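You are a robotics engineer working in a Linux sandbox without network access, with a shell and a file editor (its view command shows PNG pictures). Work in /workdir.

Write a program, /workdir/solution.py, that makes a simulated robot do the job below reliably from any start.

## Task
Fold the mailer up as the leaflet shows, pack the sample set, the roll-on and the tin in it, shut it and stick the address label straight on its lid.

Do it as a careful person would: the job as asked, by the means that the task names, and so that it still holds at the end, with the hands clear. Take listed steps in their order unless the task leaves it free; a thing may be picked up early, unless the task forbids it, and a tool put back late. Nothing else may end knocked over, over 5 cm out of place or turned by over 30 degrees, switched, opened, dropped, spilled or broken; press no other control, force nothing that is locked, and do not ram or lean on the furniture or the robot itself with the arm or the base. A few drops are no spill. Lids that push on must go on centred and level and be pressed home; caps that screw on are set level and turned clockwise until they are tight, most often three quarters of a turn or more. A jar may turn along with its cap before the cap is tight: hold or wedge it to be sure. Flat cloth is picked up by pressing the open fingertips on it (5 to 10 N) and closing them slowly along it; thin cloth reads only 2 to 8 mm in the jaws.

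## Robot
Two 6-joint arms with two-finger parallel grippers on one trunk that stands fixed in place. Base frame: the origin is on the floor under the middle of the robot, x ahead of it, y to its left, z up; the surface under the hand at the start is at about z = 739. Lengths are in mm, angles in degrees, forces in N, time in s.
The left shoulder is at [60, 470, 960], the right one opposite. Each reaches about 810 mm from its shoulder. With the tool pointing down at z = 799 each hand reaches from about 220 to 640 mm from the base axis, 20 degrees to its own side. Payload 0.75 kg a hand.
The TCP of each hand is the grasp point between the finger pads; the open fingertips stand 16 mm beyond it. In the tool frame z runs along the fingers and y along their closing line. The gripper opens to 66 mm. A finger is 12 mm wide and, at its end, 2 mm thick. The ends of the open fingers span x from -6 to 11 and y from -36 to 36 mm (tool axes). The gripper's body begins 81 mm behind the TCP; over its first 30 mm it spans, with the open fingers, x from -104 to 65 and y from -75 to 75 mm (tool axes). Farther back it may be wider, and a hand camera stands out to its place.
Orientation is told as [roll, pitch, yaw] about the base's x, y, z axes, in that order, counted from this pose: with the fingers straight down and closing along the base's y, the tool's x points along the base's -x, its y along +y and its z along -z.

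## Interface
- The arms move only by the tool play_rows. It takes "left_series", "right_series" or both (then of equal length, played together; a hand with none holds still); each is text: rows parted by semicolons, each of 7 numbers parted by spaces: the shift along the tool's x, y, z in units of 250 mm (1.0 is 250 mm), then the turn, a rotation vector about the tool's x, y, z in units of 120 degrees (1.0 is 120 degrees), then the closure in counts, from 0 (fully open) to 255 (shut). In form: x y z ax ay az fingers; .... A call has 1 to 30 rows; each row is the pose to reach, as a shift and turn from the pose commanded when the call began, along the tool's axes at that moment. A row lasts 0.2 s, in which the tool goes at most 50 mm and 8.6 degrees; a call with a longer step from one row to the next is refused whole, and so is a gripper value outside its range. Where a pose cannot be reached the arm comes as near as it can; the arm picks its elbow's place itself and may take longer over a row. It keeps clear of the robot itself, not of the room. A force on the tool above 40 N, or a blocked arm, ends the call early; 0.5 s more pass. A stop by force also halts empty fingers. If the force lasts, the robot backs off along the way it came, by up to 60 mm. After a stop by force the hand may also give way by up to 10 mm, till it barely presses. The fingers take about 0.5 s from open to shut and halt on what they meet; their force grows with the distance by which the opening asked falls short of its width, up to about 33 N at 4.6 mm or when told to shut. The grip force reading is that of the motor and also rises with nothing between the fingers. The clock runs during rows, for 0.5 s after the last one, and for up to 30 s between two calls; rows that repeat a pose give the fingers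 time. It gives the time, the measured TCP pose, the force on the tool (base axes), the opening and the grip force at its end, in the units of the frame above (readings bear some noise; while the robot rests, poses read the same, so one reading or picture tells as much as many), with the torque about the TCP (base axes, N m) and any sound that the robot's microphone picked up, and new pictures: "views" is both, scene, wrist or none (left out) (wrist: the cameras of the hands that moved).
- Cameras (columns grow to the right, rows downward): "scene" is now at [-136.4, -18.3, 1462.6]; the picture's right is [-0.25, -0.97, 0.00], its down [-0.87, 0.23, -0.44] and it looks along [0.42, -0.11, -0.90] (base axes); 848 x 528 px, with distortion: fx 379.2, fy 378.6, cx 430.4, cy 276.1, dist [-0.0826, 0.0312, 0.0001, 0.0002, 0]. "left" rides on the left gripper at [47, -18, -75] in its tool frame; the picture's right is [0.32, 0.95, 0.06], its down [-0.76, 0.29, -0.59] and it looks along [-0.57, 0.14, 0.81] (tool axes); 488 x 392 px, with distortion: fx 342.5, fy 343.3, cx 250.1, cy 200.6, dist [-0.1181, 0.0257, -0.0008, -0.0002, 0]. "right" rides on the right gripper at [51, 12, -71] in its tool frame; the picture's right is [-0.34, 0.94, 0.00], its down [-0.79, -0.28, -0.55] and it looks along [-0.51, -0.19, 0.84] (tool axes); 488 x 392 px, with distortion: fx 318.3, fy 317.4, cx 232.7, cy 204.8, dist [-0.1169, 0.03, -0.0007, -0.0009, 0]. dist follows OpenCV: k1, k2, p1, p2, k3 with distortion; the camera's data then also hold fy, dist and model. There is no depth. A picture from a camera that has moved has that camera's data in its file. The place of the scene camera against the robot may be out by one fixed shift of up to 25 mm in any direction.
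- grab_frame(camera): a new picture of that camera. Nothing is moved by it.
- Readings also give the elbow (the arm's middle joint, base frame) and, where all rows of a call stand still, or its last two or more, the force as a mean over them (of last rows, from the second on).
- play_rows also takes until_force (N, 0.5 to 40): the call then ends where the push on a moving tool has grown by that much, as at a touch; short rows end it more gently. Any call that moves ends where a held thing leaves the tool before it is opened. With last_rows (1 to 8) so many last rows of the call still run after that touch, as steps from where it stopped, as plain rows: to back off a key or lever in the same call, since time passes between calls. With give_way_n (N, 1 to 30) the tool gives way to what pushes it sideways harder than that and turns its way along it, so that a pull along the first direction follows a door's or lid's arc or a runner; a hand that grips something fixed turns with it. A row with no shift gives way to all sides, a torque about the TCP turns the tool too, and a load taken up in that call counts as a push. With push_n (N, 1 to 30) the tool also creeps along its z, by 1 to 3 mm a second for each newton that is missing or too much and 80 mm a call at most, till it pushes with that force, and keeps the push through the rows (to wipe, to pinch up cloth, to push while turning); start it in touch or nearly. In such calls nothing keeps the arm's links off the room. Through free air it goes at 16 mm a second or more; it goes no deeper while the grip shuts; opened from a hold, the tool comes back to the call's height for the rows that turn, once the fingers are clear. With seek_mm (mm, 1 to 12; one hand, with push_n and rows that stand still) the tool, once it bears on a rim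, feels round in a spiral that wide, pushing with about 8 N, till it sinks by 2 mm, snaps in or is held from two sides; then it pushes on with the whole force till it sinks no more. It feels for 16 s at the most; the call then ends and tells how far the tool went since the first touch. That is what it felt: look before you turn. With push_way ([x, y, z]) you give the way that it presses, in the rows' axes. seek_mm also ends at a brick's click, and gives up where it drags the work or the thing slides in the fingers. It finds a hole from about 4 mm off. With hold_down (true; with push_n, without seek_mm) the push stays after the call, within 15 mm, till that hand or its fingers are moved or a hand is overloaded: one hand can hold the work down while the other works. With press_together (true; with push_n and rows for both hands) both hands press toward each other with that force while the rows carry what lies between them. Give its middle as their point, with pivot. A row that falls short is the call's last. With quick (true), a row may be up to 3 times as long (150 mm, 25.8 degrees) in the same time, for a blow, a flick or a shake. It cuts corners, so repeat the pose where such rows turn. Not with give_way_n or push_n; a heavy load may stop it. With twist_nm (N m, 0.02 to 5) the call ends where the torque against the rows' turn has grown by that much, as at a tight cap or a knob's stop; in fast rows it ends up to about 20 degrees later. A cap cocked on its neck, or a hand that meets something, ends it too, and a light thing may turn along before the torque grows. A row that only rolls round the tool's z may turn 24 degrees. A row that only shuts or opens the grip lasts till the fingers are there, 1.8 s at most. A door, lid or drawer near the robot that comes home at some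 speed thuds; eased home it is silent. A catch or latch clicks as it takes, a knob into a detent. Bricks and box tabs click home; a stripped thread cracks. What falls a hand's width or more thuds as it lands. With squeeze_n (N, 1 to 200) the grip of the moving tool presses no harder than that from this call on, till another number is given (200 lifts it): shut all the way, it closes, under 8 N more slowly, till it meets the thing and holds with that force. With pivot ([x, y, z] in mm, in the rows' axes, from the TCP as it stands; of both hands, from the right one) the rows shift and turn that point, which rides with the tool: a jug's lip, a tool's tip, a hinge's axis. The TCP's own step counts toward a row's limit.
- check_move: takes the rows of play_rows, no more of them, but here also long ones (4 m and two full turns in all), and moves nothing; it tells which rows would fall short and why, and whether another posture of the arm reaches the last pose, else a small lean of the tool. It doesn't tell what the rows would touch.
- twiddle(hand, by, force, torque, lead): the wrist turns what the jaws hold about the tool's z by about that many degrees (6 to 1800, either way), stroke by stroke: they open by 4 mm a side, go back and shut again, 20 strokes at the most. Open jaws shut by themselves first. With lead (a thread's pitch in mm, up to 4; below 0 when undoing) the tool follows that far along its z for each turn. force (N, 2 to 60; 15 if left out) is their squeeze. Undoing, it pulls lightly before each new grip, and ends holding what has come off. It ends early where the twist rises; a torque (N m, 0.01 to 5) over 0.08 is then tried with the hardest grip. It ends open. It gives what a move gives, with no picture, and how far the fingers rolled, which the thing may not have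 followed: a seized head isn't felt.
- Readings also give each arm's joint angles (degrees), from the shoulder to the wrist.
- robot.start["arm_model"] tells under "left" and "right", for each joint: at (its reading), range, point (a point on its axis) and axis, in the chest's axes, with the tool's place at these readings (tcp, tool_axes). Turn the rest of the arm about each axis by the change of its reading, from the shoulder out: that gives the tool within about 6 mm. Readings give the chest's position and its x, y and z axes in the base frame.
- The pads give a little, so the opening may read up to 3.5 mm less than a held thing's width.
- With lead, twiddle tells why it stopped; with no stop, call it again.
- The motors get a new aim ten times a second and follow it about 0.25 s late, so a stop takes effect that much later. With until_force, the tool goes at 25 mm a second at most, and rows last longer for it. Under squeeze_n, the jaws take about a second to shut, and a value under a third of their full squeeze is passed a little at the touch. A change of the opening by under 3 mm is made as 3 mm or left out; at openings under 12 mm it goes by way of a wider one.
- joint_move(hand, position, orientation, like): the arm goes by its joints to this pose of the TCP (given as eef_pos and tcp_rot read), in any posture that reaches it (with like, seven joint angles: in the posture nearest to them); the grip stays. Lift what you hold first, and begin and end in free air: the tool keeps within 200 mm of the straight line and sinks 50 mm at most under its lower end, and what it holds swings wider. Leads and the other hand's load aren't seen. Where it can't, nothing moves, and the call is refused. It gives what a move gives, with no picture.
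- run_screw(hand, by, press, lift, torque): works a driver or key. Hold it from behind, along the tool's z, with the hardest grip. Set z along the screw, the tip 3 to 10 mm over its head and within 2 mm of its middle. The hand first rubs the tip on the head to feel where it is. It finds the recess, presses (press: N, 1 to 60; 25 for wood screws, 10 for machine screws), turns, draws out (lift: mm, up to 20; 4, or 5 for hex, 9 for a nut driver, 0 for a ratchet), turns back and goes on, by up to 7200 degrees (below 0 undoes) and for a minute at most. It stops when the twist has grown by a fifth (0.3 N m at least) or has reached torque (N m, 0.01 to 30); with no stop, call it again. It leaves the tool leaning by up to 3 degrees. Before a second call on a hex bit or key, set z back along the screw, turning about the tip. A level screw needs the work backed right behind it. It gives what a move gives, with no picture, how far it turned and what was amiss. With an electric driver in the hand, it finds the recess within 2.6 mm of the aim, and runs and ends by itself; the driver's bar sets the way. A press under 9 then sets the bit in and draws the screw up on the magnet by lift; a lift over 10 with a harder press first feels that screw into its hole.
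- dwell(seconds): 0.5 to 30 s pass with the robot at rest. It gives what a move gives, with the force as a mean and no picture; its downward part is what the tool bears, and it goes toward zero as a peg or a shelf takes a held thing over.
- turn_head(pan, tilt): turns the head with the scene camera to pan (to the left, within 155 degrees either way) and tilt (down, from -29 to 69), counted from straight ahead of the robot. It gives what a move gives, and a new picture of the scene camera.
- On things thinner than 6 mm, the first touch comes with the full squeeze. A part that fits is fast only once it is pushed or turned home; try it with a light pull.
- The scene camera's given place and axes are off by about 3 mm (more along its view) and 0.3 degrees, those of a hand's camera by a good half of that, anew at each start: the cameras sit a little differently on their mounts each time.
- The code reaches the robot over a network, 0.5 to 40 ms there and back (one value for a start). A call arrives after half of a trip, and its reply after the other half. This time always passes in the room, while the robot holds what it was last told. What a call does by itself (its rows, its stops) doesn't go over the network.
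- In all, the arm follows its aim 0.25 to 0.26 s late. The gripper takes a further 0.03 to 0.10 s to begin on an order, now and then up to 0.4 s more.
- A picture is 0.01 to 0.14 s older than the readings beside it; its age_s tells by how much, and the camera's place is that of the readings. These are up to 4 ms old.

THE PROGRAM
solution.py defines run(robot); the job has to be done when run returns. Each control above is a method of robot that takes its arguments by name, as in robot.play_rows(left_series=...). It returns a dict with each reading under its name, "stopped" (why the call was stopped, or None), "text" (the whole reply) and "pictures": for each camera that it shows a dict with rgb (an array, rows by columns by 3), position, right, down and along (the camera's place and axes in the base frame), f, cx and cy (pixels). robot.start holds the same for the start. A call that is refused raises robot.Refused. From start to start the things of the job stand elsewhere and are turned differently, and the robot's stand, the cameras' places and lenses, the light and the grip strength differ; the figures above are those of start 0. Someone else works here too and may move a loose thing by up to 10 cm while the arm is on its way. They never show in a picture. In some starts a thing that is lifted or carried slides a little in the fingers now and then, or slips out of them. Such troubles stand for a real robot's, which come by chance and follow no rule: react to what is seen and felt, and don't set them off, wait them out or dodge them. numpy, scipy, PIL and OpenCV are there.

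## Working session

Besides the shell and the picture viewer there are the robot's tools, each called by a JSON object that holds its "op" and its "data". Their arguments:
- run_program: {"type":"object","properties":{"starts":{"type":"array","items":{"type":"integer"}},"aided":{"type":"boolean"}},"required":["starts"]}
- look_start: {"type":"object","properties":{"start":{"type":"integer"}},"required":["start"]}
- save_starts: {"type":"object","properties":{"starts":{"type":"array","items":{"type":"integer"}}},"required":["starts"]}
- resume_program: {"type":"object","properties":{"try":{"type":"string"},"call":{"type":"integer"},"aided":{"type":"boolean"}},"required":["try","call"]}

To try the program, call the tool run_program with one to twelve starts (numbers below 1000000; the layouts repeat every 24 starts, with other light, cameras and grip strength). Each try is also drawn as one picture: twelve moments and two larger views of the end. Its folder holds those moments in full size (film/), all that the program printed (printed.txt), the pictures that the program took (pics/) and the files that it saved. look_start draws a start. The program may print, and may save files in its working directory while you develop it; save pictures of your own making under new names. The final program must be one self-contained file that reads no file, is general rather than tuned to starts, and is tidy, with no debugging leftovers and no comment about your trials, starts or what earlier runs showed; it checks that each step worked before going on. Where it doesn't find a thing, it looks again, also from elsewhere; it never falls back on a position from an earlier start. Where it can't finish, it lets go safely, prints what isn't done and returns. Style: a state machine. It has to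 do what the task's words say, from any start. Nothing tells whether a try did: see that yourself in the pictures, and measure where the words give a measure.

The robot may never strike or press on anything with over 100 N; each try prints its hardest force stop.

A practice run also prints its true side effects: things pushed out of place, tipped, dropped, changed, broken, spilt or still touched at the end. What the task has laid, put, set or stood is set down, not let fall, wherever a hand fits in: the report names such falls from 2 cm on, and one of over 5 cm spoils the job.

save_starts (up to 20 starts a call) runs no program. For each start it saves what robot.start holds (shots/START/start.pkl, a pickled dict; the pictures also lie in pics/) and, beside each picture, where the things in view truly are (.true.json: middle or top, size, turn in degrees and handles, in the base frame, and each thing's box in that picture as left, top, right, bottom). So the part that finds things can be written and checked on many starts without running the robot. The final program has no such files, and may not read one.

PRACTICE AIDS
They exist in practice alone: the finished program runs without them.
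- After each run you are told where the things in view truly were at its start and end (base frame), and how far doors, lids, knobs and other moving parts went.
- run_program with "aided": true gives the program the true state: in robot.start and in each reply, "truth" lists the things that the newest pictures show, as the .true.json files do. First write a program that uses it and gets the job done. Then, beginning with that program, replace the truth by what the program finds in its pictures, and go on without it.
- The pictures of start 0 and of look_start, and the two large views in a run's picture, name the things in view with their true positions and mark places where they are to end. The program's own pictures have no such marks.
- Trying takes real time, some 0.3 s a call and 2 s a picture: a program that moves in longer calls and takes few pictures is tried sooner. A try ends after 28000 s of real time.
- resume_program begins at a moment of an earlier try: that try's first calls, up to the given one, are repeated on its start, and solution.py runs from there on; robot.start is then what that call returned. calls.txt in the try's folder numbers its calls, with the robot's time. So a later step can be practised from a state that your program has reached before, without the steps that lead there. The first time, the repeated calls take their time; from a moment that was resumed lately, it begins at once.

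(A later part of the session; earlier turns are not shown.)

{"op": "run_program", "data": {"starts": [146,147,148,149,150,151,152,153,154,155,156,157]}}

```text
start 146: the program ran to its end; ended at 1212 s after 695 calls; force stops 0; side effects: none; picture: runs/095_start146/film.png
truly, at the start (base frame, mm): mailer middle [315.0, -145.0, 733.0], turned -105.0 degrees; sample set middle [534.0, 1.0, 740.0], turned -124.0 degrees; mailer inside top [319.0, -146.0, 735.0], turned -105.0 degrees; roll-on middle [581.0, 124.0, 740.0], turned -154.0 degrees; tin middle [327.0, 152.0, 739.0], turned 53.0 degrees; address label middle [487.0, -443.0, 807.0], turned -127.0 degrees; mailer right back ear middle [374.0, -286.0, 733.0], turned to 0.0 degrees (shut 90.0, open 0.0); mailer right outer wall middle [280.0, -274.0, 733.0], turned to 0.0 degrees (shut 90.0, open 0.0); mailer right wall top middle [270.0, -312.0, 733.0], turned to -0.0 degrees (shut 90.0, open 0.0); mailer right lid wing middle [467.0, -303.0, 733.0], turned to 0.0 degrees (shut 90.0, open 0.0); mailer right inner wall middle [260.0, -349.0, 733.0], turned to -0.0 degrees (shut 90.0, open 0.0); mailer back wall middle [406.0, -169.0, 733.0], turned to -0.0 degrees (shut 90.0, open 0.0); mailer lid middle [496.0, -193.0, 733.0], turned to 0.0 degrees (shut 90.0, open 0.0); mailer right front ear middle [194.0, -238.0, 733.0], turned to 0.0 degrees (shut 90.0, open 0.0); label feeder middle [522.0, -469.0, 769.0], turned -127.0 degrees; mailer front wall middle [224.0, -121.0, 733.0], turned to 0.0 degrees (shut 90.0, open 0.0)
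truly, at the end (base frame, mm): address label middle [383.0, -28.0, 804.0], turned -90.0 degrees; mailer right wall top middle [381.0, -109.0, 804.0], turned to 93.2 degrees (shut 90.0, open 0.0); mailer left wall top middle [379.0, 81.0, 804.0], turned to 93.5 degrees (shut 90.0, open 0.0); mailer right outer wall middle [381.0, -113.0, 769.0], turned to 89.6 degrees (shut 90.0, open 0.0); mailer left outer wall middle [379.0, 84.0, 769.0], turned to 89.6 degrees (shut 90.0, open 0.0); mailer right inner wall middle [381.0, -105.0, 769.0], turned to 86.2 degrees (shut 90.0, open 0.0); mailer left lid wing middle [380.0, 71.0, 776.0], turned to 93.1 degrees (shut 90.0, open 0.0); mailer left inner wall middle [379.0, 77.0, 769.0], turned to 85.9 degrees (shut 90.0, open 0.0); label feeder middle [522.0, -469.0, 769.0], turned -127.0 degrees; mailer lid middle [381.0, -14.0, 802.0], turned to 91.3 degrees (shut 90.0, open 0.0); mailer front wall middle [321.0, -15.0, 769.0], turned to 89.4 degrees (shut 90.0, open 0.0); mailer tuck flap middle [324.0, -15.0, 768.0], turned to 88.3 degrees (shut 90.0, open 0.0); mailer back wall middle [439.0, -13.0, 769.0], turned to 91.0 degrees (shut 90.0, open 0.0)
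truly, parts that move: mailer right back ear turns from 90 (shut) to 0 (open) degrees: 0 at the start, 0 to 148.2 on the way, 90 at the end; mailer right outer wall turns from 90 (shut) to 0 (open) degrees: 0 at the start, -0.1 to 90.3 on the way, 89.6 at the end; mailer right wall top turns from 90 (shut) to 0 (open) degrees: -0 at the start, -0 to 98 on the way, 93.2 at the end; mailer right lid wing turns from 90 (shut) to 0 (open) degrees: 0 at the start, -1.2 to 154.2 on the way, 91.7 at the end; mailer right inner wall turns from 90 (shut) to 0 (open) degrees: -0 at the start, -0 to 110 on the way, 86.2 at the end; mailer back wall turns from 90 (shut) to 0 (open) degrees: -0 at the start, -0 to 91.1 on the way, 91 at the end; mailer lid turns from 90 (shut) to 0 (open) degrees: 0 at the start, -1.4 to 91.5 on the way, 91.3 at the end; mailer right front ear turns from 90 (shut) to 0 (open) degrees: 0 at the start, -27.2 to 142.3 on the way, 89.5 at the end
LAY_OUT: the roll-on is not between the fingers

start 147: the program ran to its end; ended at 1140 s after 669 calls; force stops 0; side effects: none; picture: runs/095_start147/film.png
truly, at the start (base frame, mm): mailer middle [299.0, -94.0, 739.0], turned -110.0 degrees; sample set middle [258.0, 148.0, 745.0], turned -150.0 degrees; mailer inside top [303.0, -95.0, 740.0], turned -110.0 degrees; roll-on middle [559.0, 128.0, 745.0], turned 41.0 degrees; tin middle [407.0, 166.0, 745.0], turned 37.0 degrees; address label middle [394.0, -421.0, 812.0], turned -113.0 degrees; mailer back wall middle [388.0, -126.0, 739.0], turned to -0.0 degrees (shut 90.0, open 0.0); mailer right back ear middle [345.0, -240.0, 739.0], turned to 0.0 degrees (shut 90.0, open 0.0); mailer lid middle [475.0, -158.0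, 739.0], turned to -0.0 degrees (shut 90.0, open 0.0); mailer right lid wing middle [437.0, -264.0, 739.0], turned to 0.0 degrees (shut 90.0, open 0.0); mailer right outer wall middle [253.0, -220.0, 739.0], turned to -0.0 degrees (shut 90.0, open 0.0); mailer left inner wall middle [371.0, 105.0, 739.0], turned to 0.0 degrees (shut 90.0, open 0.0); mailer left wall top middle [358.0, 69.0, 739.0], turned to 0.0 degrees (shut 90.0, open 0.0); mailer left outer wall middle [344.0, 32.0, 739.0], turned to -0.0 degrees (shut 90.0, open 0.0); mailer right wall top middle [240.0, -257.0, 739.0], turned to 0.0 degrees (shut 90.0, open 0.0); mailer left front ear middle [253.0, 52.0, 739.0], turned to -0.0 degrees (shut 90.0, open 0.0)
truly, at the end (base frame, mm): address label middle [377.0, -32.0, 809.0], turned -89.0 degrees; mailer right wall top middle [377.0, -112.0, 810.0], turned to 93.2 degrees (shut 90.0, open 0.0); mailer left wall top middle [372.0, 78.0, 810.0], turned to 93.0 degrees (shut 90.0, open 0.0); label feeder middle [433.0, -438.0, 775.0], turned -113.0 degrees; mailer right outer wall middle [377.0, -116.0, 774.0], turned to 89.6 degrees (shut 90.0, open 0.0); mailer left outer wall middle [372.0, 81.0, 774.0], turned to 89.6 degrees (shut 90.0, open 0.0); mailer right inner wall middle [377.0, -109.0, 774.0], turned to 86.2 degrees (shut 90.0, open 0.0); mailer left lid wing middle [374.0, 68.0, 781.0], turned to 93.0 degrees (shut 90.0, open 0.0); mailer left inner wall middle [372.0, 74.0, 774.0], turned to 86.5 degrees (shut 90.0, open 0.0); mailer lid middle [375.0, -17.0, 807.0], turned to 91.5 degrees (shut 90.0, open 0.0); mailer front wall middle [315.0, -19.0, 774.0], turned to 89.4 degrees (shut 90.0, open 0.0); mailer tuck flap middle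 [319.0, -19.0, 773.0], turned to 88.1 degrees (shut 90.0, open 0.0); mailer back wall middle [433.0, -16.0, 774.0], turned to 90.8 degrees (shut 90.0, open 0.0); mailer leaflet middle [734.0, -119.0, 870.0], turned -93.0 degrees
truly, parts that move: mailer back wall turns from 90 (shut) to 0 (open) degrees: -0 at the start, -0 to 91.1 on the way, 90.8 at the end; mailer right back ear turns from 90 (shut) to 0 (open) degrees: 0 at the start, 0 to 150.4 on the way, 89.5 at the end; mailer lid turns from 90 (shut) to 0 (open) degrees: -0 at the start, -1.4 to 91.5 on the way, 91.5 at the end; mailer right lid wing turns from 90 (shut) to 0 (open) degrees: 0 at the start, -0.5 to 157.8 on the way, 93.9 at the end; mailer right outer wall turns from 90 (shut) to 0 (open) degrees: -0 at the start, -0.1 to 90.3 on the way, 89.6 at the end; mailer left inner wall turns from 90 (shut) to 0 (open) degrees: 0 at the start, 0 to 110.5 on the way, 86.5 at the end; mailer left wall top turns from 90 (shut) to 0 (open) degrees: 0 at the start, 0 to 94.2 on the way, 93 at the end; mailer left outer wall turns from 90 (shut) to 0 (open) degrees: -0 at the start, -0 to 90.3 on the way, 89.6 at the end

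start 148: the program ran to its end; ended at 1093 s after 654 calls; force stops 0; side effects: none; picture: runs/095_start148/film.png
truly, at the start (base frame, mm): mailer middle [293.0, -57.0, 733.0], turned -77.0 degrees; sample set middle [572.0, 235.0, 739.0], turned 12.0 degrees; mailer inside top [297.0, -56.0, 734.0], turned -77.0 degrees; roll-on middle [450.0, 205.0, 739.0], turned -68.0 degrees; tin middle [287.0, 223.0, 739.0], turned -86.0 degrees; address label middle [467.0, -391.0, 807.0], turned -63.0 degrees; mailer back wall middle [386.0, -36.0, 733.0], turned to -0.0 degrees (shut 90.0, open 0.0); mailer right outer wall middle [322.0, -187.0, 733.0], turned to -0.0 degrees (shut 90.0, open 0.0); mailer right back ear middle [410.0, -155.0, 733.0], turned to 0.0 degrees (shut 90.0, open 0.0); mailer right wall top middle [331.0, -225.0, 733.0], turned to 0.0 degrees (shut 90.0, open 0.0); mailer front wall middle [201.0, -77.0, 733.0], turned to 0.0 degrees (shut 90.0, open 0.0); mailer right front ear middle [229.0, -195.0, 733.0], turned to -0.0 degrees (shut 90.0, open 0.0); mailer right inner wall middle [339.0, -263.0, 733.0], turned to 0.0 degrees (shut 90.0, open 0.0); mailer right lid wing middle [501.0, -127.0, 733.0], turned to 0.0 degrees (shut 90.0, open 0.0); mailer lid middle [476.0, -16.0, 733.0], turned to -0.0 degrees (shut 90.0, open 0.0); mailer left back ear middle [358.0, 82.0, 733.0], turned to 0.0 degrees (shut 90.0, open 0.0)
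truly, at the end (base frame, mm): address label middle [388.0, -38.0, 804.0], turned -89.0 degrees; mailer right wall top middle [386.0, -119.0, 804.0], turned to 93.0 degrees (shut 90.0, open 0.0); mailer left wall top middle [385.0, 72.0, 804.0], turned to 93.5 degrees (shut 90.0, open 0.0); label feeder middle [505.0, -371.0, 769.0], turned -63.0 degrees; mailer right outer wall middle [386.0, -122.0, 769.0], turned to 89.6 degrees (shut 90.0, open 0.0); mailer left outer wall middle [385.0, 75.0, 769.0], turned to 89.6 degrees (shut 90.0, open 0.0); mailer right inner wall middle [386.0, -115.0, 769.0], turned to 86.4 degrees (shut 90.0, open 0.0); mailer left lid wing middle [387.0, 63.0, 775.0], turned to 91.1 degrees (shut 90.0, open 0.0); mailer left inner wall middle [385.0, 68.0, 769.0], turned to 85.9 degrees (shut 90.0, open 0.0); mailer lid middle [386.0, -23.0, 802.0], turned to 91.4 degrees (shut 90.0, open 0.0); mailer front wall middle [326.0, -24.0, 768.0], turned to 89.4 degrees (shut 90.0, open 0.0); mailer tuck flap middle [329.0, -24.0, 767.0], turned to 88.2 degrees (shut 90.0, open 0.0); mailer back wall middle [444.0, -23.0, 769.0], turned to 90.9 degrees (shut 90.0, open 0.0); face cloth middle [340.0, -669.0, 758.0], its own corners [[315.0, -609.0, 736.0], [370.0, -710.0, 739.0], [399.0, -776.0, 736.0], [380.0, -626.0, 768.0]], 23% lying open
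truly, parts that move: mailer back wall turns from 90 (shut) to 0 (open) degrees: -0 at the start, -0 to 91.7 on the way, 90.9 at the end; mailer right outer wall turns from 90 (shut) to 0 (open) degrees: -0 at the start, -0.1 to 90.3 on the way, 89.6 at the end; mailer right back ear turns from 90 (shut) to 0 (open) degrees: 0 at the start, 0 to 146.7 on the way, 89.5 at the end; mailer right wall top turns from 90 (shut) to 0 (open) degrees: 0 at the start, 0 to 94.5 on the way, 93 at the end; mailer front wall turns from 90 (shut) to 0 (open) degrees: 0 at the start, 0 to 147.1 on the way, 89.4 at the end; mailer right front ear turns from 90 (shut) to 0 (open) degrees: -0 at the start, -25.1 to 145.5 on the way, 89.5 at the end; mailer right inner wall turns from 90 (shut) to 0 (open) degrees: 0 at the start, 0 to 110.1 on the way, 86.4 at the end; mailer right lid wing turns from 90 (shut) to 0 (open) degrees: 0 at the start, 0 to 153.8 on the way, 91.5 at the end
PACK: the roll-on does not lie where it was

start 149: the program ran to its end; ended at 1133 s after 674 calls; force stops 0; side effects: none; picture: runs/095_start149/film.png
truly, at the start (base frame, mm): mailer middle [307.0, 11.0, 747.0], turned -60.0 degrees; sample set middle [546.0, 281.0, 753.0], turned 144.0 degrees; mailer inside top [311.0, 13.0, 748.0], turned -60.0 degrees; roll-on middle [366.0, 305.0, 753.0], turned 157.0 degrees; tin middle [291.0, 273.0, 754.0], turned -108.0 degrees; address label middle [414.0, -347.0, 820.0], turned -95.0 degrees; mailer left lid wing middle [413.0, 202.0, 747.0], turned to 0.0 degrees (shut 90.0, open 0.0); mailer front wall middle [226.0, -36.0, 747.0], turned to 0.0 degrees (shut 90.0, open 0.0); mailer right front ear middle [287.0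, -141.0, 747.0], turned to -0.0 degrees (shut 90.0, open 0.0); mailer right outer wall middle [374.0, -106.0, 747.0], turned to -0.0 degrees (shut 90.0, open 0.0); mailer back wall middle [390.0, 58.0, 747.0], turned to -0.0 degrees (shut 90.0, open 0.0); mailer left back ear middle [328.0, 162.0, 747.0], turned to 0.0 degrees (shut 90.0, open 0.0); mailer right wall top middle [394.0, -139.0, 747.0], turned to 0.0 degrees (shut 90.0, open 0.0); mailer right back ear middle [449.0, -48.0, 747.0], turned to 0.0 degrees (shut 90.0, open 0.0); mailer left outer wall middle [241.0, 127.0, 747.0], turned to -0.0 degrees (shut 90.0, open 0.0); mailer right inner wall middle [413.0, -172.0, 747.0], turned to 0.0 degrees (shut 90.0, open 0.0)
truly, at the end (base frame, mm): address label middle [369.0, -33.0, 817.0], turned -93.0 degrees; label feeder middle [457.0, -351.0, 783.0], turned -95.0 degrees; mailer left wall top middle [373.0, 78.0, 817.0], turned to 93.0 degrees (shut 90.0, open 0.0); mailer right wall top middle [361.0, -112.0, 817.0], turned to 92.9 degrees (shut 90.0, open 0.0); mailer left outer wall middle [373.0, 81.0, 782.0], turned to 89.6 degrees (shut 90.0, open 0.0); mailer right outer wall middle [361.0, -116.0, 782.0], turned to 89.6 degrees (shut 90.0, open 0.0); mailer left lid wing middle [373.0, 68.0, 789.0], turned to 92.6 degrees (shut 90.0, open 0.0); mailer left inner wall middle [372.0, 74.0, 782.0], turned to 86.4 degrees (shut 90.0, open 0.0); mailer right inner wall middle [361.0, -108.0, 782.0], turned to 86.5 degrees (shut 90.0, open 0.0); mailer lid middle [367.0, -17.0, 815.0], turned to 91.3 degrees (shut 90.0, open 0.0); mailer front wall middle [307.0, -14.0, 782.0], turned to 89.3 degrees (shut 90.0, open 0.0); mailer tuck flap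 middle [310.0, -14.0, 781.0], turned to 88.4 degrees (shut 90.0, open 0.0); mailer back wall middle [425.0, -21.0, 782.0], turned to 91.0 degrees (shut 90.0, open 0.0); face cloth middle [353.0, -653.0, 771.0], its own corners [[322.0, -596.0, 750.0], [387.0, -690.0, 752.0], [424.0, -752.0, 750.0], [388.0, -605.0, 781.0]], 23% lying open
truly, parts that move: mailer left lid wing turns from 90 (shut) to 0 (open) degrees: 0 at the start, -2.1 to 156.6 on the way, 92.6 at the end; mailer front wall turns from 90 (shut) to 0 (open) degrees: 0 at the start, 0 to 148.2 on the way, 89.3 at the end; mailer right front ear turns from 90 (shut) to 0 (open) degrees: -0 at the start, -27.8 to 146.4 on the way, 89.5 at the end; mailer right outer wall turns from 90 (shut) to 0 (open) degrees: -0 at the start, -0.1 to 90.3 on the way, 89.6 at the end; mailer back wall turns from 90 (shut) to 0 (open) degrees: -0 at the start, -0 to 91.4 on the way, 91 at the end; mailer left back ear turns from 90 (shut) to 0 (open) degrees: 0 at the start, 0 to 146.7 on the way, 89.5 at the end; mailer right wall top turns from 90 (shut) to 0 (open) degrees: 0 at the start, 0 to 94.5 on the way, 92.9 at the end; mailer right back ear turns from 90 (shut) to 0 (open) degrees: 0 at the start, 0 to 148.6 on the way, 89.5 at the end

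start 150: the program ran to its end; ended at 1084 s after 646 calls; force stops 0; side effects: none; picture: runs/095_start150/film.png
truly, at the start (base frame, mm): mailer middle [319.0, -123.0, 739.0], turned -93.0 degrees; sample set middle [458.0, 139.0, 745.0], turned 5.0 degrees; mailer inside top [323.0, -123.0, 740.0], turned -93.0 degrees; roll-on middle [575.0, 141.0, 745.0], turned -42.0 degrees; tin middle [327.0, 273.0, 745.0], turned 152.0 degrees; address label middle [470.0, -358.0, 813.0], turned -128.0 degrees; mailer right back ear middle [405.0, -249.0, 739.0], turned to 0.0 degrees (shut 90.0, open 0.0); mailer right lid wing middle [500.0, -246.0, 739.0], turned to 0.0 degrees (shut 90.0, open 0.0); mailer back wall middle [413.0, -128.0, 739.0], turned to -0.0 degrees (shut 90.0, open 0.0); mailer right outer wall middle [311.0, -256.0, 739.0], turned to -0.0 degrees (shut 90.0, open 0.0); mailer right wall top middle [309.0, -295.0, 739.0], turned to 0.0 degrees (shut 90.0, open 0.0); label feeder middle [504.0, -384.0, 775.0], turned -128.0 degrees; mailer lid middle [506.0, -133.0, 739.0], turned to -0.0 degrees (shut 90.0, open 0.0); mailer right inner wall middle [307.0, -333.0, 739.0], turned to 0.0 degrees (shut 90.0, open 0.0); mailer left inner wall middle [331.0, 88.0, 739.0], turned to 0.0 degrees (shut 90.0, open 0.0); mailer left wall top middle [329.0, 50.0, 739.0], turned to 0.0 degrees (shut 90.0, open 0.0)
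truly, at the end (base frame, mm): address label middle [378.0, -30.0, 809.0], turned -92.0 degrees; mailer right wall top middle [376.0, -112.0, 810.0], turned to 93.0 degrees (shut 90.0, open 0.0); mailer left wall top middle [378.0, 79.0, 810.0], turned to 93.4 degrees (shut 90.0, open 0.0); label feeder middle [504.0, -384.0, 775.0], turned -128.0 degrees; mailer right outer wall middle [376.0, -115.0, 775.0], turned to 89.6 degrees (shut 90.0, open 0.0); mailer left outer wall middle [378.0, 82.0, 775.0], turned to 89.6 degrees (shut 90.0, open 0.0); mailer left lid wing middle [379.0, 71.0, 781.0], turned to 89.7 degrees (shut 90.0, open 0.0); mailer right inner wall middle [376.0, -108.0, 774.0], turned to 86.4 degrees (shut 90.0, open 0.0); mailer left inner wall middle [378.0, 75.0, 774.0], turned to 86.0 degrees (shut 90.0, open 0.0); mailer lid middle [377.0, -16.0, 807.0], turned to 91.3 degrees (shut 90.0, open 0.0); mailer front wall middle [317.0, -16.0, 774.0], turned to 89.3 degrees (shut 90.0, open 0.0); mailer tuck flap middle [320.0, -16.0, 773.0], turned to 88.4 degrees (shut 90.0, open 0.0); mailer back wall middle [435.0, -17.0, 774.0], turned to 91.0 degrees (shut 90.0, open 0.0); face cloth middle [320.0, -663.0, 763.0], its own corners [[297.0, -603.0, 742.0], [349.0, -705.0, 745.0], [376.0, -771.0, 742.0], [361.0, -621.0, 774.0]], 23% lying open
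truly, parts that move: mailer right back ear turns from 90 (shut) to 0 (open) degrees: 0 at the start, 0 to 148.9 on the way, 90.1 at the end; mailer right lid wing turns from 90 (shut) to 0 (open) degrees: 0 at the start, -0.7 to 156.7 on the way, 93.2 at the end; mailer back wall turns from 90 (shut) to 0 (open) degrees: -0 at the start, -0 to 91.1 on the way, 91 at the end; mailer right outer wall turns from 90 (shut) to 0 (open) degrees: -0 at the start, -0.1 to 90.4 on the way, 89.6 at the end; mailer right wall top turns from 90 (shut) to 0 (open) degrees: 0 at the start, 0 to 95.3 on the way, 93 at the end; mailer lid turns from 90 (shut) to 0 (open) degrees: -0 at the start, -1.4 to 91.3 on the way, 91.3 at the end; mailer right inner wall turns from 90 (shut) to 0 (open) degrees: 0 at the start, 0 to 110.3 on the way, 86.4 at the end; mailer left inner wall turns from 90 (shut) to 0 (open) degrees: 0 at the start, 0 to 109.9 on the way, 86 at the end

start 151: the program ran to its end; ended at 1113 s after 649 calls; force stops 0; side effects: none; picture: runs/095_start151/film.png
truly, at the start (base frame, mm): mailer middle [302.0, -187.0, 735.0], turned -69.0 degrees; sample set middle [472.0, 148.0, 741.0], turned 94.0 degrees; mailer inside top [306.0, -185.0, 736.0], turned -69.0 degrees; roll-on middle [600.0, 120.0, 741.0], turned 126.0 degrees; tin middle [365.0, 51.0, 741.0], turned -89.0 degrees; address label middle [470.0, -497.0, 808.0], turned -65.0 degrees; mailer left wall top middle [241.0, -25.0, 735.0], turned to 0.0 degrees (shut 90.0, open 0.0); mailer left inner wall middle [228.0, 11.0, 735.0], turned to 0.0 degrees (shut 90.0, open 0.0); mailer left outer wall middle [255.0, -61.0, 735.0], turned to -0.0 degrees (shut 90.0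, open 0.0); mailer left back ear middle [346.0, -40.0, 735.0], turned to 0.0 degrees (shut 90.0, open 0.0); mailer right wall top middle [363.0, -348.0, 735.0], turned to 0.0 degrees (shut 90.0, open 0.0); mailer right inner wall middle [376.0, -384.0, 735.0], turned to 0.0 degrees (shut 90.0, open 0.0); mailer right outer wall middle [349.0, -312.0, 735.0], turned to -0.0 degrees (shut 90.0, open 0.0); mailer right back ear middle [432.0, -267.0, 735.0], turned to 0.0 degrees (shut 90.0, open 0.0); mailer left lid wing middle [438.0, -14.0, 735.0], turned to 0.0 degrees (shut 90.0, open 0.0); label feeder middle [509.0, -479.0, 771.0], turned -65.0 degrees
truly, at the end (base frame, mm): address label middle [383.0, -36.0, 805.0], turned -92.0 degrees; mailer right wall top middle [378.0, -115.0, 805.0], turned to 93.0 degrees (shut 90.0, open 0.0); mailer left wall top middle [381.0, 76.0, 805.0], turned to 93.2 degrees (shut 90.0, open 0.0); mailer right outer wall middle [378.0, -118.0, 770.0], turned to 89.6 degrees (shut 90.0, open 0.0); mailer left outer wall middle [381.0, 79.0, 770.0], turned to 89.6 degrees (shut 90.0, open 0.0); mailer right inner wall middle [378.0, -111.0, 770.0], turned to 86.4 degrees (shut 90.0, open 0.0); mailer left lid wing middle [382.0, 66.0, 777.0], turned to 93.2 degrees (shut 90.0, open 0.0); mailer left inner wall middle [381.0, 72.0, 770.0], turned to 86.3 degrees (shut 90.0, open 0.0); label feeder middle [509.0, -479.0, 771.0], turned -65.0 degrees; mailer lid middle [380.0, -20.0, 803.0], turned to 91.3 degrees (shut 90.0, open 0.0); mailer front wall middle [320.0, -19.0, 770.0], turned to 89.3 degrees (shut 90.0, open 0.0); mailer tuck flap middle [323.0, -19.0, 769.0], turned to 88.4 degrees (shut 90.0, open 0.0); mailer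 back wall middle [438.0, -20.0, 770.0], turned to 91.1 degrees (shut 90.0, open 0.0); mailer leaflet middle [746.0, -136.0, 866.0], turned -95.0 degrees
truly, parts that move: mailer left wall top turns from 90 (shut) to 0 (open) degrees: 0 at the start, 0 to 94.1 on the way, 93.2 at the end; mailer left inner wall turns from 90 (shut) to 0 (open) degrees: 0 at the start, 0 to 109.7 on the way, 86.3 at the end; mailer left outer wall turns from 90 (shut) to 0 (open) degrees: -0 at the start, -0.1 to 90.3 on the way, 89.6 at the end; mailer left back ear turns from 90 (shut) to 0 (open) degrees: 0 at the start, 0 to 146.2 on the way, 89.5 at the end; mailer right wall top turns from 90 (shut) to 0 (open) degrees: 0 at the start, 0 to 94.3 on the way, 93 at the end; mailer right inner wall turns from 90 (shut) to 0 (open) degrees: 0 at the start, 0 to 110.2 on the way, 86.4 at the end; mailer right outer wall turns from 90 (shut) to 0 (open) degrees: -0 at the start, -0.1 to 90.2 on the way, 89.6 at the end; mailer right back ear turns from 90 (shut) to 0 (open) degrees: 0 at the start, 0 to 146.5 on the way, 89.7 at the end

start 152: the program ran to its end; ended at 1093 s after 627 calls; force stops 0; side effects: none; picture: runs/095_start152/film.png
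truly, at the start (base frame, mm): mailer middle [284.0, -26.0, 748.0], turned -94.0 degrees; sample set middle [412.0, 245.0, 755.0], turned 113.0 degrees; mailer inside top [288.0, -26.0, 750.0], turned -94.0 degrees; roll-on middle [555.0, 265.0, 755.0], turned -30.0 degrees; tin middle [284.0, 276.0, 755.0], turned 27.0 degrees; address label middle [416.0, -389.0, 822.0], turned -81.0 degrees; mailer right back ear middle [367.0, -154.0, 748.0], turned to 0.0 degrees (shut 90.0, open 0.0); mailer right outer wall middle [274.0, -159.0, 748.0], turned to -0.0 degrees (shut 90.0, open 0.0); mailer back wall middle [378.0, -33.0, 748.0], turned to -0.0 degrees (shut 90.0, open 0.0); mailer right wall top middle [271.0, -198.0, 748.0], turned to 0.0 degrees (shut 90.0, open 0.0); mailer right lid wing middle [462.0, -153.0, 748.0], turned to 0.0 degrees (shut 90.0, open 0.0); mailer right inner wall middle [268.0, -236.0, 748.0], turned to 0.0 degrees (shut 90.0, open 0.0); mailer lid middle [471.0, -40.0, 748.0], turned to -0.0 degrees (shut 90.0, open 0.0); mailer front wall middle [190.0, -19.0, 748.0], turned to 0.0 degrees (shut 90.0, open 0.0); mailer left back ear middle [386.0, 88.0, 748.0], turned to 0.0 degrees (shut 90.0, open 0.0); mailer left inner wall middle [299.0, 185.0, 748.0], turned to 0.0 degrees (shut 90.0, open 0.0)
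truly, at the end (base frame, mm): address label middle [379.0, -38.0, 819.0], turned -88.0 degrees; label feeder middle [459.0, -383.0, 784.0], turned -81.0 degrees; mailer right wall top middle [377.0, -115.0, 819.0], turned to 93.1 degrees (shut 90.0, open 0.0); mailer left wall top middle [374.0, 76.0, 819.0], turned to 93.0 degrees (shut 90.0, open 0.0); mailer right outer wall middle [377.0, -118.0, 784.0], turned to 89.6 degrees (shut 90.0, open 0.0); mailer left outer wall middle [374.0, 79.0, 784.0], turned to 89.6 degrees (shut 90.0, open 0.0); mailer right inner wall middle [377.0, -111.0, 784.0], turned to 86.3 degrees (shut 90.0, open 0.0); mailer left lid wing middle [376.0, 68.0, 790.0], turned to 89.2 degrees (shut 90.0, open 0.0); mailer left inner wall middle [374.0, 72.0, 784.0], turned to 86.4 degrees (shut 90.0, open 0.0); mailer lid middle [376.0, -20.0, 817.0], turned to 91.3 degrees (shut 90.0, open 0.0); mailer front wall middle [316.0, -20.0, 783.0], turned to 89.3 degrees (shut 90.0, open 0.0); mailer tuck flap middle [319.0, -20.0, 782.0], turned to 88.4 degrees (shut 90.0, open 0.0); mailer back wall middle [434.0, -19.0, 784.0], turned to 91.0 degrees (shut 90.0, open 0.0); face cloth middle [270.0, -636.0, 773.0], its own corners [[249.0, -575.0, 751.0], [298.0, -678.0, 754.0], [324.0, -745.0, 752.0], [313.0, -594.0, 783.0]], 23% lying open
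truly, parts that move: mailer right back ear turns from 90 (shut) to 0 (open) degrees: 0 at the start, 0 to 149 on the way, 89.6 at the end; mailer right outer wall turns from 90 (shut) to 0 (open) degrees: -0 at the start, -0.1 to 90.4 on the way, 89.6 at the end; mailer back wall turns from 90 (shut) to 0 (open) degrees: -0 at the start, -0 to 91.2 on the way, 91 at the end; mailer right wall top turns from 90 (shut) to 0 (open) degrees: 0 at the start, 0 to 98.3 on the way, 93.1 at the end; mailer right lid wing turns from 90 (shut) to 0 (open) degrees: 0 at the start, -2.7 to 153.4 on the way, 89.4 at the end; mailer right inner wall turns from 90 (shut) to 0 (open) degrees: 0 at the start, 0 to 110.6 on the way, 86.3 at the end; mailer lid turns from 90 (shut) to 0 (open) degrees: -0 at the start, -1.4 to 91.3 on the way, 91.3 at the end; mailer front wall turns from 90 (shut) to 0 (open) degrees: 0 at the start, 0 to 148.3 on the way, 89.3 at the end

start 153: the program ran to its end; ended at 1119 s after 651 calls; force stops 0; side effects: none; picture: runs/095_start153/film.png
truly, at the start (base frame, mm): mailer middle [262.0, -52.0, 732.0], turned -126.0 degrees; sample set middle [572.0, 109.0, 739.0], turned 55.0 degrees; mailer inside top [265.0, -54.0, 734.0], turned -126.0 degrees; roll-on middle [447.0, 184.0, 739.0], turned -39.0 degrees; tin middle [259.0, 183.0, 739.0], turned 109.0 degrees; address label middle [542.0, -378.0, 806.0], turned -79.0 degrees; mailer lid middle [413.0, -163.0, 732.0], turned to -0.0 degrees (shut 90.0, open 0.0); mailer back wall middle [339.0, -108.0, 732.0], turned to -0.0 degrees (shut 90.0, open 0.0); mailer left lid wing middle [481.0, -71.0, 732.0], turned to 0.0 degrees (shut 90.0, open 0.0);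 mailer left back ear middle [409.0, -9.0, 732.0], turned to 0.0 degrees (shut 90.0, open 0.0); mailer tuck flap middle [486.0, -215.0, 732.0], turned to -0.0 degrees (shut 90.0, open 0.0); mailer right lid wing middle [346.0, -254.0, 732.0], turned to 0.0 degrees (shut 90.0, open 0.0); mailer right back ear middle [266.0, -205.0, 732.0], turned to 0.0 degrees (shut 90.0, open 0.0); mailer left outer wall middle [341.0, 56.0, 732.0], turned to -0.0 degrees (shut 90.0, open 0.0); mailer left wall top middle [364.0, 88.0, 732.0], turned to 0.0 degrees (shut 90.0, open 0.0); mailer left inner wall middle [387.0, 119.0, 732.0], turned to 0.0 degrees (shut 90.0, open 0.0)
truly, at the end (base frame, mm): address label middle [377.0, -33.0, 803.0], turned -90.0 degrees; mailer right wall top middle [373.0, -112.0, 803.0], turned to 93.6 degrees (shut 90.0, open 0.0); mailer left wall top middle [373.0, 78.0, 803.0], turned to 94.6 degrees (shut 90.0, open 0.0); mailer right outer wall middle [373.0, -116.0, 768.0], turned to 89.6 degrees (shut 90.0, open 0.0); mailer left outer wall middle [373.0, 81.0, 768.0], turned to 89.6 degrees (shut 90.0, open 0.0); mailer left lid wing middle [374.0, 69.0, 775.0], turned to 91.9 degrees (shut 90.0, open 0.0); mailer right inner wall middle [373.0, -108.0, 768.0], turned to 85.8 degrees (shut 90.0, open 0.0); mailer left inner wall middle [373.0, 74.0, 768.0], turned to 84.8 degrees (shut 90.0, open 0.0); label feeder middle [585.0, -370.0, 768.0], turned -79.0 degrees; mailer lid middle [374.0, -17.0, 801.0], turned to 91.5 degrees (shut 90.0, open 0.0); mailer front wall middle [314.0, -17.0, 768.0], turned to 89.4 degrees (shut 90.0, open 0.0); mailer tuck flap middle [317.0, -17.0, 767.0], turned to 88.2 degrees (shut 90.0, open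 0.0); mailer back wall middle [431.0, -17.0, 768.0], turned to 90.8 degrees (shut 90.0, open 0.0); face cloth middle [301.0, -684.0, 757.0], its own corners [[276.0, -624.0, 736.0], [330.0, -725.0, 738.0], [359.0, -791.0, 736.0], [341.0, -641.0, 767.0]], 23% lying open
truly, parts that move: mailer lid turns from 90 (shut) to 0 (open) degrees: -0 at the start, -1.7 to 91.5 on the way, 91.5 at the end; mailer back wall turns from 90 (shut) to 0 (open) degrees: -0 at the start, -0 to 91.4 on the way, 90.8 at the end; mailer left lid wing turns from 90 (shut) to 0 (open) degrees: 0 at the start, -0.8 to 154.7 on the way, 91.9 at the end; mailer left back ear turns from 90 (shut) to 0 (open) degrees: 0 at the start, 0 to 147.5 on the way, 89.5 at the end; mailer tuck flap turns from 90 (shut) to 0 (open) degrees: -0 at the start, -3.3 to 105.7 on the way, 88.2 at the end; mailer right lid wing turns from 90 (shut) to 0 (open) degrees: 0 at the start, -0.1 to 155.5 on the way, 91.6 at the end; mailer right back ear turns from 90 (shut) to 0 (open) degrees: 0 at the start, 0 to 147.6 on the way, 89.5 at the end; mailer left outer wall turns from 90 (shut) to 0 (open) degrees: -0 at the start, -0 to 90.3 on the way, 89.6 at the end

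start 154: the program ran to its end; ended at 1083 s after 645 calls; force stops 0; side effects: none; picture: runs/095_start154/film.png
truly, at the start (base frame, mm): mailer middle [261.0, -97.0, 733.0], turned -75.0 degrees; sample set middle [447.0, 176.0, 740.0], turned -167.0 degrees; mailer inside top [265.0, -96.0, 735.0], turned -75.0 degrees; roll-on middle [577.0, 78.0, 739.0], turned 128.0 degrees; tin middle [378.0, 246.0, 739.0], turned -71.0 degrees; address label middle [574.0, -323.0, 807.0], turned -93.0 degrees; mailer right back ear middle [383.0, -190.0, 733.0], turned to 0.0 degrees (shut 90.0, open 0.0); mailer back wall middle [353.0, -72.0, 733.0], turned to -0.0 degrees (shut 90.0, open 0.0); mailer right outer wall middle [296.0, -226.0, 733.0], turned to -0.0 degrees (shut 90.0, open 0.0); mailer right wall top middle [307.0, -264.0, 733.0], turned to 0.0 degrees (shut 90.0, open 0.0); mailer right lid wing middle [472.0, -158.0, 733.0], turned to 0.0 degrees (shut 90.0, open 0.0); mailer left back ear middle [320.0, 44.0, 733.0], turned to 0.0 degrees (shut 90.0, open 0.0); mailer lid middle [442.0, -48.0, 733.0], turned to -0.0 degrees (shut 90.0, open 0.0); mailer left lid wing middle [413.0, 61.0, 733.0], turned to 0.0 degrees (shut 90.0, open 0.0); mailer right inner wall middle [317.0, -301.0, 733.0], turned to 0.0 degrees (shut 90.0, open 0.0); mailer right front ear middle [203.0, -239.0, 733.0], turned to -0.0 degrees (shut 90.0, open 0.0)
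truly, at the end (base frame, mm): address label middle [379.0, -32.0, 804.0], turned -92.0 degrees; mailer right wall top middle [373.0, -110.0, 804.0], turned to 93.1 degrees (shut 90.0, open 0.0); mailer left wall top middle [381.0, 80.0, 804.0], turned to 93.1 degrees (shut 90.0, open 0.0); mailer right outer wall middle [373.0, -113.0, 769.0], turned to 89.6 degrees (shut 90.0, open 0.0); mailer left outer wall middle [381.0, 83.0, 769.0], turned to 89.6 degrees (shut 90.0, open 0.0); mailer right inner wall middle [373.0, -106.0, 769.0], turned to 86.4 degrees (shut 90.0, open 0.0); mailer left lid wing middle [382.0, 71.0, 776.0], turned to 92.6 degrees (shut 90.0, open 0.0); mailer left inner wall middle [381.0, 76.0, 769.0], turned to 86.3 degrees (shut 90.0, open 0.0); mailer lid middle [377.0, -15.0, 802.0], turned to 91.2 degrees (shut 90.0, open 0.0); label feeder middle [617.0, -325.0, 769.0], turned -93.0 degrees; mailer front wall middle [318.0, -13.0, 769.0], turned to 89.3 degrees (shut 90.0, open 0.0); mailer tuck flap middle [321.0, -13.0, 768.0], turned to 88.4 degrees (shut 90.0, open 0.0); mailer back wall middle [435.0, -17.0, 769.0], turned to 91.1 degrees (shut 90.0, open 0.0); face cloth middle [370.0, -667.0, 758.0], its own corners [[340.0, -609.0, 737.0], [404.0, -704.0, 739.0], [439.0, -767.0, 737.0], [406.0, -619.0, 768.0]], 23% lying open
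truly, parts that move: mailer right back ear turns from 90 (shut) to 0 (open) degrees: 0 at the start, 0 to 146.9 on the way, 90 at the end; mailer back wall turns from 90 (shut) to 0 (open) degrees: -0 at the start, -0 to 91.1 on the way, 91.1 at the end; mailer right outer wall turns from 90 (shut) to 0 (open) degrees: -0 at the start, -0.1 to 90.4 on the way, 89.6 at the end; mailer right wall top turns from 90 (shut) to 0 (open) degrees: 0 at the start, 0 to 97.7 on the way, 93.1 at the end; mailer right lid wing turns from 90 (shut) to 0 (open) degrees: 0 at the start, -0.6 to 155.9 on the way, 92.7 at the end; mailer left back ear turns from 90 (shut) to 0 (open) degrees: 0 at the start, 0 to 144 on the way, 89.5 at the end; mailer lid turns from 90 (shut) to 0 (open) degrees: -0 at the start, -2.1 to 91.3 on the way, 91.2 at the end; mailer left lid wing turns from 90 (shut) to 0 (open) degrees: 0 at the start, -0.2 to 155.8 on the way, 92.6 at the end

start 155: the program ran to its end; ended at 1201 s after 700 calls; force stops 0; side effects: none; picture: runs/095_start155/film.png
truly, at the start (base frame, mm): mailer middle [297.0, -207.0, 741.0], turned -68.0 degrees; sample set middle [500.0, 32.0, 748.0], turned -92.0 degrees; mailer inside top [300.0, -205.0, 743.0], turned -68.0 degrees; roll-on middle [367.0, 103.0, 748.0], turned -45.0 degrees; tin middle [517.0, 150.0, 748.0], turned 43.0 degrees; address label middle [570.0, -426.0, 815.0], turned -94.0 degrees; mailer right outer wall middle [347.0, -331.0, 741.0], turned to -0.0 degrees (shut 90.0, open 0.0); mailer right back ear middle [429.0, -284.0, 741.0], turned to 0.0 degrees (shut 90.0, open 0.0); mailer right wall top middle [362.0, -367.0, 741.0], turned to 0.0 degrees (shut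 90.0, open 0.0); mailer right inner wall middle [376.0, -402.0, 741.0], turned to 0.0 degrees (shut 90.0, open 0.0); mailer back wall middle [384.0, -171.0, 741.0], turned to -0.0 degrees (shut 90.0, open 0.0); mailer right front ear middle [256.0, -354.0, 741.0], turned to -0.0 degrees (shut 90.0, open 0.0); mailer right lid wing middle [513.0, -241.0, 741.0], turned to 0.0 degrees (shut 90.0, open 0.0); mailer front wall middle [209.0, -242.0, 741.0], turned to 0.0 degrees (shut 90.0, open 0.0); mailer lid middle [470.0, -136.0, 741.0], turned to -0.0 degrees (shut 90.0, open 0.0); mailer left back ear middle [337.0, -59.0, 741.0], turned to 0.0 degrees (shut 90.0, open 0.0)
truly, at the end (base frame, mm): address label middle [382.0, -40.0, 812.0], turned -91.0 degrees; mailer left wall top middle [383.0, 74.0, 812.0], turned to 93.2 degrees (shut 90.0, open 0.0); mailer right wall top middle [379.0, -116.0, 812.0], turned to 93.2 degrees (shut 90.0, open 0.0); mailer left outer wall middle [383.0, 78.0, 777.0], turned to 89.6 degrees (shut 90.0, open 0.0); mailer right outer wall middle [379.0, -119.0, 777.0], turned to 89.6 degrees (shut 90.0, open 0.0); mailer left inner wall middle [383.0, 71.0, 777.0], turned to 86.2 degrees (shut 90.0, open 0.0); mailer right inner wall middle [379.0, -112.0, 777.0], turned to 86.2 degrees (shut 90.0, open 0.0); mailer lid middle [381.0, -21.0, 810.0], turned to 91.2 degrees (shut 90.0, open 0.0); mailer front wall middle [321.0, -20.0, 776.0], turned to 89.3 degrees (shut 90.0, open 0.0); mailer tuck flap middle [324.0, -20.0, 775.0], turned to 88.4 degrees (shut 90.0, open 0.0); mailer back wall middle [439.0, -22.0, 777.0], turned to 91.1 degrees (shut 90.0, open 0.0); label feeder middle [613.0, -429.0, 777.0], turned -94.0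 degrees
truly, parts that move: mailer right outer wall turns from 90 (shut) to 0 (open) degrees: -0 at the start, -0.1 to 90.4 on the way, 89.6 at the end; mailer right back ear turns from 90 (shut) to 0 (open) degrees: 0 at the start, 0 to 149.1 on the way, 89.6 at the end; mailer right wall top turns from 90 (shut) to 0 (open) degrees: 0 at the start, 0 to 94.3 on the way, 93.2 at the end; mailer right inner wall turns from 90 (shut) to 0 (open) degrees: 0 at the start, 0 to 109.7 on the way, 86.2 at the end; mailer back wall turns from 90 (shut) to 0 (open) degrees: -0 at the start, -0 to 91.1 on the way, 91.1 at the end; mailer right front ear turns from 90 (shut) to 0 (open) degrees: -0 at the start, -27.8 to 145.9 on the way, 89.5 at the end; mailer right lid wing turns from 90 (shut) to 0 (open) degrees: 0 at the start, -1.5 to 154.2 on the way, 91.7 at the end; mailer front wall turns from 90 (shut) to 0 (open) degrees: 0 at the start, 0 to 148.3 on the way, 89.3 at the end

start 156: the program ran to its end; ended at 1151 s after 700 calls; force stops 0; side effects: none; picture: runs/095_start156/film.png
truly, at the start (base frame, mm): mailer middle [285.0, -125.0, 736.0], turned -88.0 degrees; sample set middle [509.0, 111.0, 743.0], turned -111.0 degrees; mailer inside top [289.0, -124.0, 738.0], turned -88.0 degrees; roll-on middle [384.0, 110.0, 743.0], turned 78.0 degrees; tin middle [269.0, 208.0, 743.0], turned 140.0 degrees; address label middle [358.0, -451.0, 810.0], turned -87.0 degrees; mailer left inner wall middle [277.0, 86.0, 736.0], turned to 0.0 degrees (shut 90.0, open 0.0); mailer right back ear middle [383.0, -242.0, 736.0], turned to 0.0 degrees (shut 90.0, open 0.0); mailer left wall top middle [279.0, 48.0, 736.0], turned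 to 0.0 degrees (shut 90.0, open 0.0); mailer right outer wall middle [290.0, -258.0, 736.0], turned to -0.0 degrees (shut 90.0, open 0.0); mailer left outer wall middle [280.0, 9.0, 736.0], turned to -0.0 degrees (shut 90.0, open 0.0); mailer right wall top middle [292.0, -297.0, 736.0], turned to 0.0 degrees (shut 90.0, open 0.0); mailer back wall middle [380.0, -121.0, 736.0], turned to -0.0 degrees (shut 90.0, open 0.0); mailer left back ear middle [374.0, 0.0, 736.0], turned to 0.0 degrees (shut 90.0, open 0.0); mailer right lid wing middle [477.0, -231.0, 736.0], turned to 0.0 degrees (shut 90.0, open 0.0); mailer right inner wall middle [293.0, -335.0, 736.0], turned to 0.0 degrees (shut 90.0, open 0.0)
truly, at the end (base frame, mm): address label middle [384.0, -33.0, 807.0], turned -87.0 degrees; mailer right wall top middle [383.0, -111.0, 807.0], turned to 93.5 degrees (shut 90.0, open 0.0); mailer left wall top middle [378.0, 79.0, 807.0], turned to 92.6 degrees (shut 90.0, open 0.0); label feeder middle [400.0, -449.0, 772.0], turned -87.0 degrees; mailer right outer wall middle [383.0, -115.0, 772.0], turned to 89.6 degrees (shut 90.0, open 0.0); mailer left outer wall middle [378.0, 82.0, 772.0], turned to 89.6 degrees (shut 90.0, open 0.0); mailer right inner wall middle [383.0, -107.0, 772.0], turned to 86.0 degrees (shut 90.0, open 0.0); mailer left lid wing middle [380.0, 69.0, 779.0], turned to 93.4 degrees (shut 90.0, open 0.0); mailer left inner wall middle [378.0, 75.0, 772.0], turned to 86.8 degrees (shut 90.0, open 0.0); mailer lid middle [381.0, -16.0, 805.0], turned to 91.3 degrees (shut 90.0, open 0.0); mailer front wall middle [321.0, -18.0, 772.0], turned to 89.3 degrees (shut 90.0, open 0.0); mailer tuck flap middle [324.0, -18.0, 771.0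], turned to 88.4 degrees (shut 90.0, open 0.0); mailer back wall middle [439.0, -15.0, 772.0], turned to 91.0 degrees (shut 90.0, open 0.0)
truly, parts that move: mailer left inner wall turns from 90 (shut) to 0 (open) degrees: 0 at the start, 0 to 110.2 on the way, 86.8 at the end; mailer right back ear turns from 90 (shut) to 0 (open) degrees: 0 at the start, 0 to 147.8 on the way, 89.6 at the end; mailer left wall top turns from 90 (shut) to 0 (open) degrees: 0 at the start, 0 to 93.8 on the way, 92.6 at the end; mailer right outer wall turns from 90 (shut) to 0 (open) degrees: -0 at the start, -0.1 to 90.3 on the way, 89.6 at the end; mailer left outer wall turns from 90 (shut) to 0 (open) degrees: -0 at the start, -0 to 90.3 on the way, 89.6 at the end; mailer right wall top turns from 90 (shut) to 0 (open) degrees: 0 at the start, 0 to 99.1 on the way, 93.5 at the end; mailer back wall turns from 90 (shut) to 0 (open) degrees: -0 at the start, -0 to 91.3 on the way, 91 at the end; mailer left back ear turns from 90 (shut) to 0 (open) degrees: 0 at the start, 0 to 144.5 on the way, 89.5 at the end

start 157: the program ran to its end; ended at 1129 s after 672 calls; force stops 0; side effects: none; picture: runs/095_start157/film.png
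truly, at the start (base frame, mm): mailer middle [259.0, -83.0, 736.0], turned -89.0 degrees; sample set middle [572.0, 112.0, 743.0], turned -14.0 degrees; mailer inside top [263.0, -83.0, 738.0], turned -89.0 degrees; roll-on middle [371.0, 161.0, 743.0], turned -177.0 degrees; tin middle [258.0, 234.0, 743.0], turned -39.0 degrees; address label middle [491.0, -382.0, 810.0], turned -135.0 degrees; mailer left back ear middle [350.0, 40.0, 736.0], turned to 0.0 degrees (shut 90.0, open 0.0); mailer left wall top middle [256.0, 90.0, 736.0], turned to 0.0 degrees (shut 90.0, open 0.0); mailer left inner wall middle [255.0, 128.0, 736.0], turned to 0.0 degrees (shut 90.0, open 0.0); mailer right back ear middle [354.0, -203.0, 736.0], turned to 0.0 degrees (shut 90.0, open 0.0); mailer left outer wall middle [257.0, 51.0, 736.0], turned to -0.0 degrees (shut 90.0, open 0.0); mailer back wall middle [354.0, -82.0, 736.0], turned to -0.0 degrees (shut 90.0, open 0.0); mailer right outer wall middle [261.0, -217.0, 736.0], turned to -0.0 degrees (shut 90.0, open 0.0); mailer left lid wing middle [444.0, 34.0, 736.0], turned to 0.0 degrees (shut 90.0, open 0.0); mailer right wall top middle [262.0, -256.0, 736.0], turned to 0.0 degrees (shut 90.0, open 0.0); mailer right lid wing middle [448.0, -193.0, 736.0], turned to 0.0 degrees (shut 90.0, open 0.0)
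truly, at the end (base frame, mm): address label middle [378.0, -32.0, 807.0], turned -90.0 degrees; mailer left wall top middle [374.0, 77.0, 807.0], turned to 93.6 degrees (shut 90.0, open 0.0); mailer right wall top middle [375.0, -113.0, 807.0], turned to 93.7 degrees (shut 90.0, open 0.0); mailer left outer wall middle [374.0, 81.0, 772.0], turned to 89.6 degrees (shut 90.0, open 0.0); mailer right outer wall middle [375.0, -116.0, 772.0], turned to 89.6 degrees (shut 90.0, open 0.0); mailer left lid wing middle [375.0, 69.0, 779.0], turned to 89.2 degrees (shut 90.0, open 0.0); mailer left inner wall middle [374.0, 73.0, 772.0], turned to 85.8 degrees (shut 90.0, open 0.0); mailer right inner wall middle [375.0, -109.0, 772.0], turned to 85.7 degrees (shut 90.0, open 0.0); label feeder middle [521.0, -412.0, 772.0], turned -135.0 degrees; mailer lid middle [375.0, -18.0, 805.0], turned to 91.3 degrees (shut 90.0, open 0.0); mailer front wall middle [315.0, -18.0, 772.0], turned to 89.3 degrees (shut 90.0, open 0.0); mailer tuck flap middle [318.0, -18.0, 771.0], turned to 88.4 degrees (shut 90.0, open 0.0); mailer back wall middle [433.0, -18.0, 772.0], turned to 91.0 degrees (shut 90.0, open 0.0); face cloth middle [274.0, -690.0, 761.0], its own corners [[252.0, -629.0, 740.0], [302.0, -732.0, 742.0], [328.0, -798.0, 740.0], [316.0, -648.0, 771.0]], 23% lying open
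truly, parts that move: mailer left back ear turns from 90 (shut) to 0 (open) degrees: 0 at the start, 0 to 146.1 on the way, 89.5 at the end; mailer left wall top turns from 90 (shut) to 0 (open) degrees: 0 at the start, 0 to 96.7 on the way, 93.6 at the end; mailer left inner wall turns from 90 (shut) to 0 (open) degrees: 0 at the start, 0 to 109.9 on the way, 85.8 at the end; mailer right back ear turns from 90 (shut) to 0 (open) degrees: 0 at the start, 0 to 146.9 on the way, 89.8 at the end; mailer left outer wall turns from 90 (shut) to 0 (open) degrees: -0 at the start, -0 to 90 on the way, 89.6 at the end; mailer back wall turns from 90 (shut) to 0 (open) degrees: -0 at the start, -0 to 91.3 on the way, 91 at the end; mailer right outer wall turns from 90 (shut) to 0 (open) degrees: -0 at the start, -0.1 to 90.3 on the way, 89.6 at the end; mailer left lid wing turns from 90 (shut) to 0 (open) degrees: 0 at the start, 0 to 155.6 on the way, 89.2 at the end
PACK: the tin is not between the fingers
```

```bash
cd /workdir/dev; ls ../runs/095_start146/pics | grep png | tail -28 | tr '\n' ' '; ls ../runs/095_start146/film; cat > ends.py <<'E'
# open box before shutting, and the last scene picture, of each try
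import sys,glob,cv2,numpy as np
ims=[]
for run in sorted(glob.glob('../runs/%s*'%sys.argv[1])):
    S=sorted(glob.glob(run+'/pics/*scene.png')); L=sorted(glob.glob(run+'/pics/*left.png'))
    a=cv2.resize(cv2.imread(S[-7])[130:290,310:500],(285,240),interpolation=cv2.INTER_CUBIC); cv2.putText(a,run[-3:],(3,16),0,.6,(0,255,255),2)
    ims.append(np.hstack([a,cv2.resize(cv2.imread(L[-1])[:,60:428],(225,240),interpolation=cv2.INTER_AREA)]))
while len(ims)%3: ims.append(ims[0]*0)
cv2.imwrite('/workdir/pics/m.png',np.vstack([np.hstack(ims[i:i+3]) for i in range(0,len(ims),3)]))
E
python3 ends.py 095
```

```text
626_scene.png 631_left.png 632_scene.png 641_right.png 642_scene.png 647_right.png 648_scene.png 653_right.png 654_scene.png 660_right.png 661_scene.png 666_right.png 667_scene.png 672_right.png 673_scene.png 675_scene.png 679_right.png 680_scene.png 690_right.png 691_scene.png 694_scene.png 698_right.png 705_left.png 706_scene.png 709_left.png 723_left.png 724_scene.png 726_left.png 00_0s.png
01_156s.png
02_392s.png
03_537s.png
04_662s.png
05_864s.png
06_916s.png
07_995s.png
08_1043s.png
09_1097s.png
10_1182s.png
11_1212s.png
```

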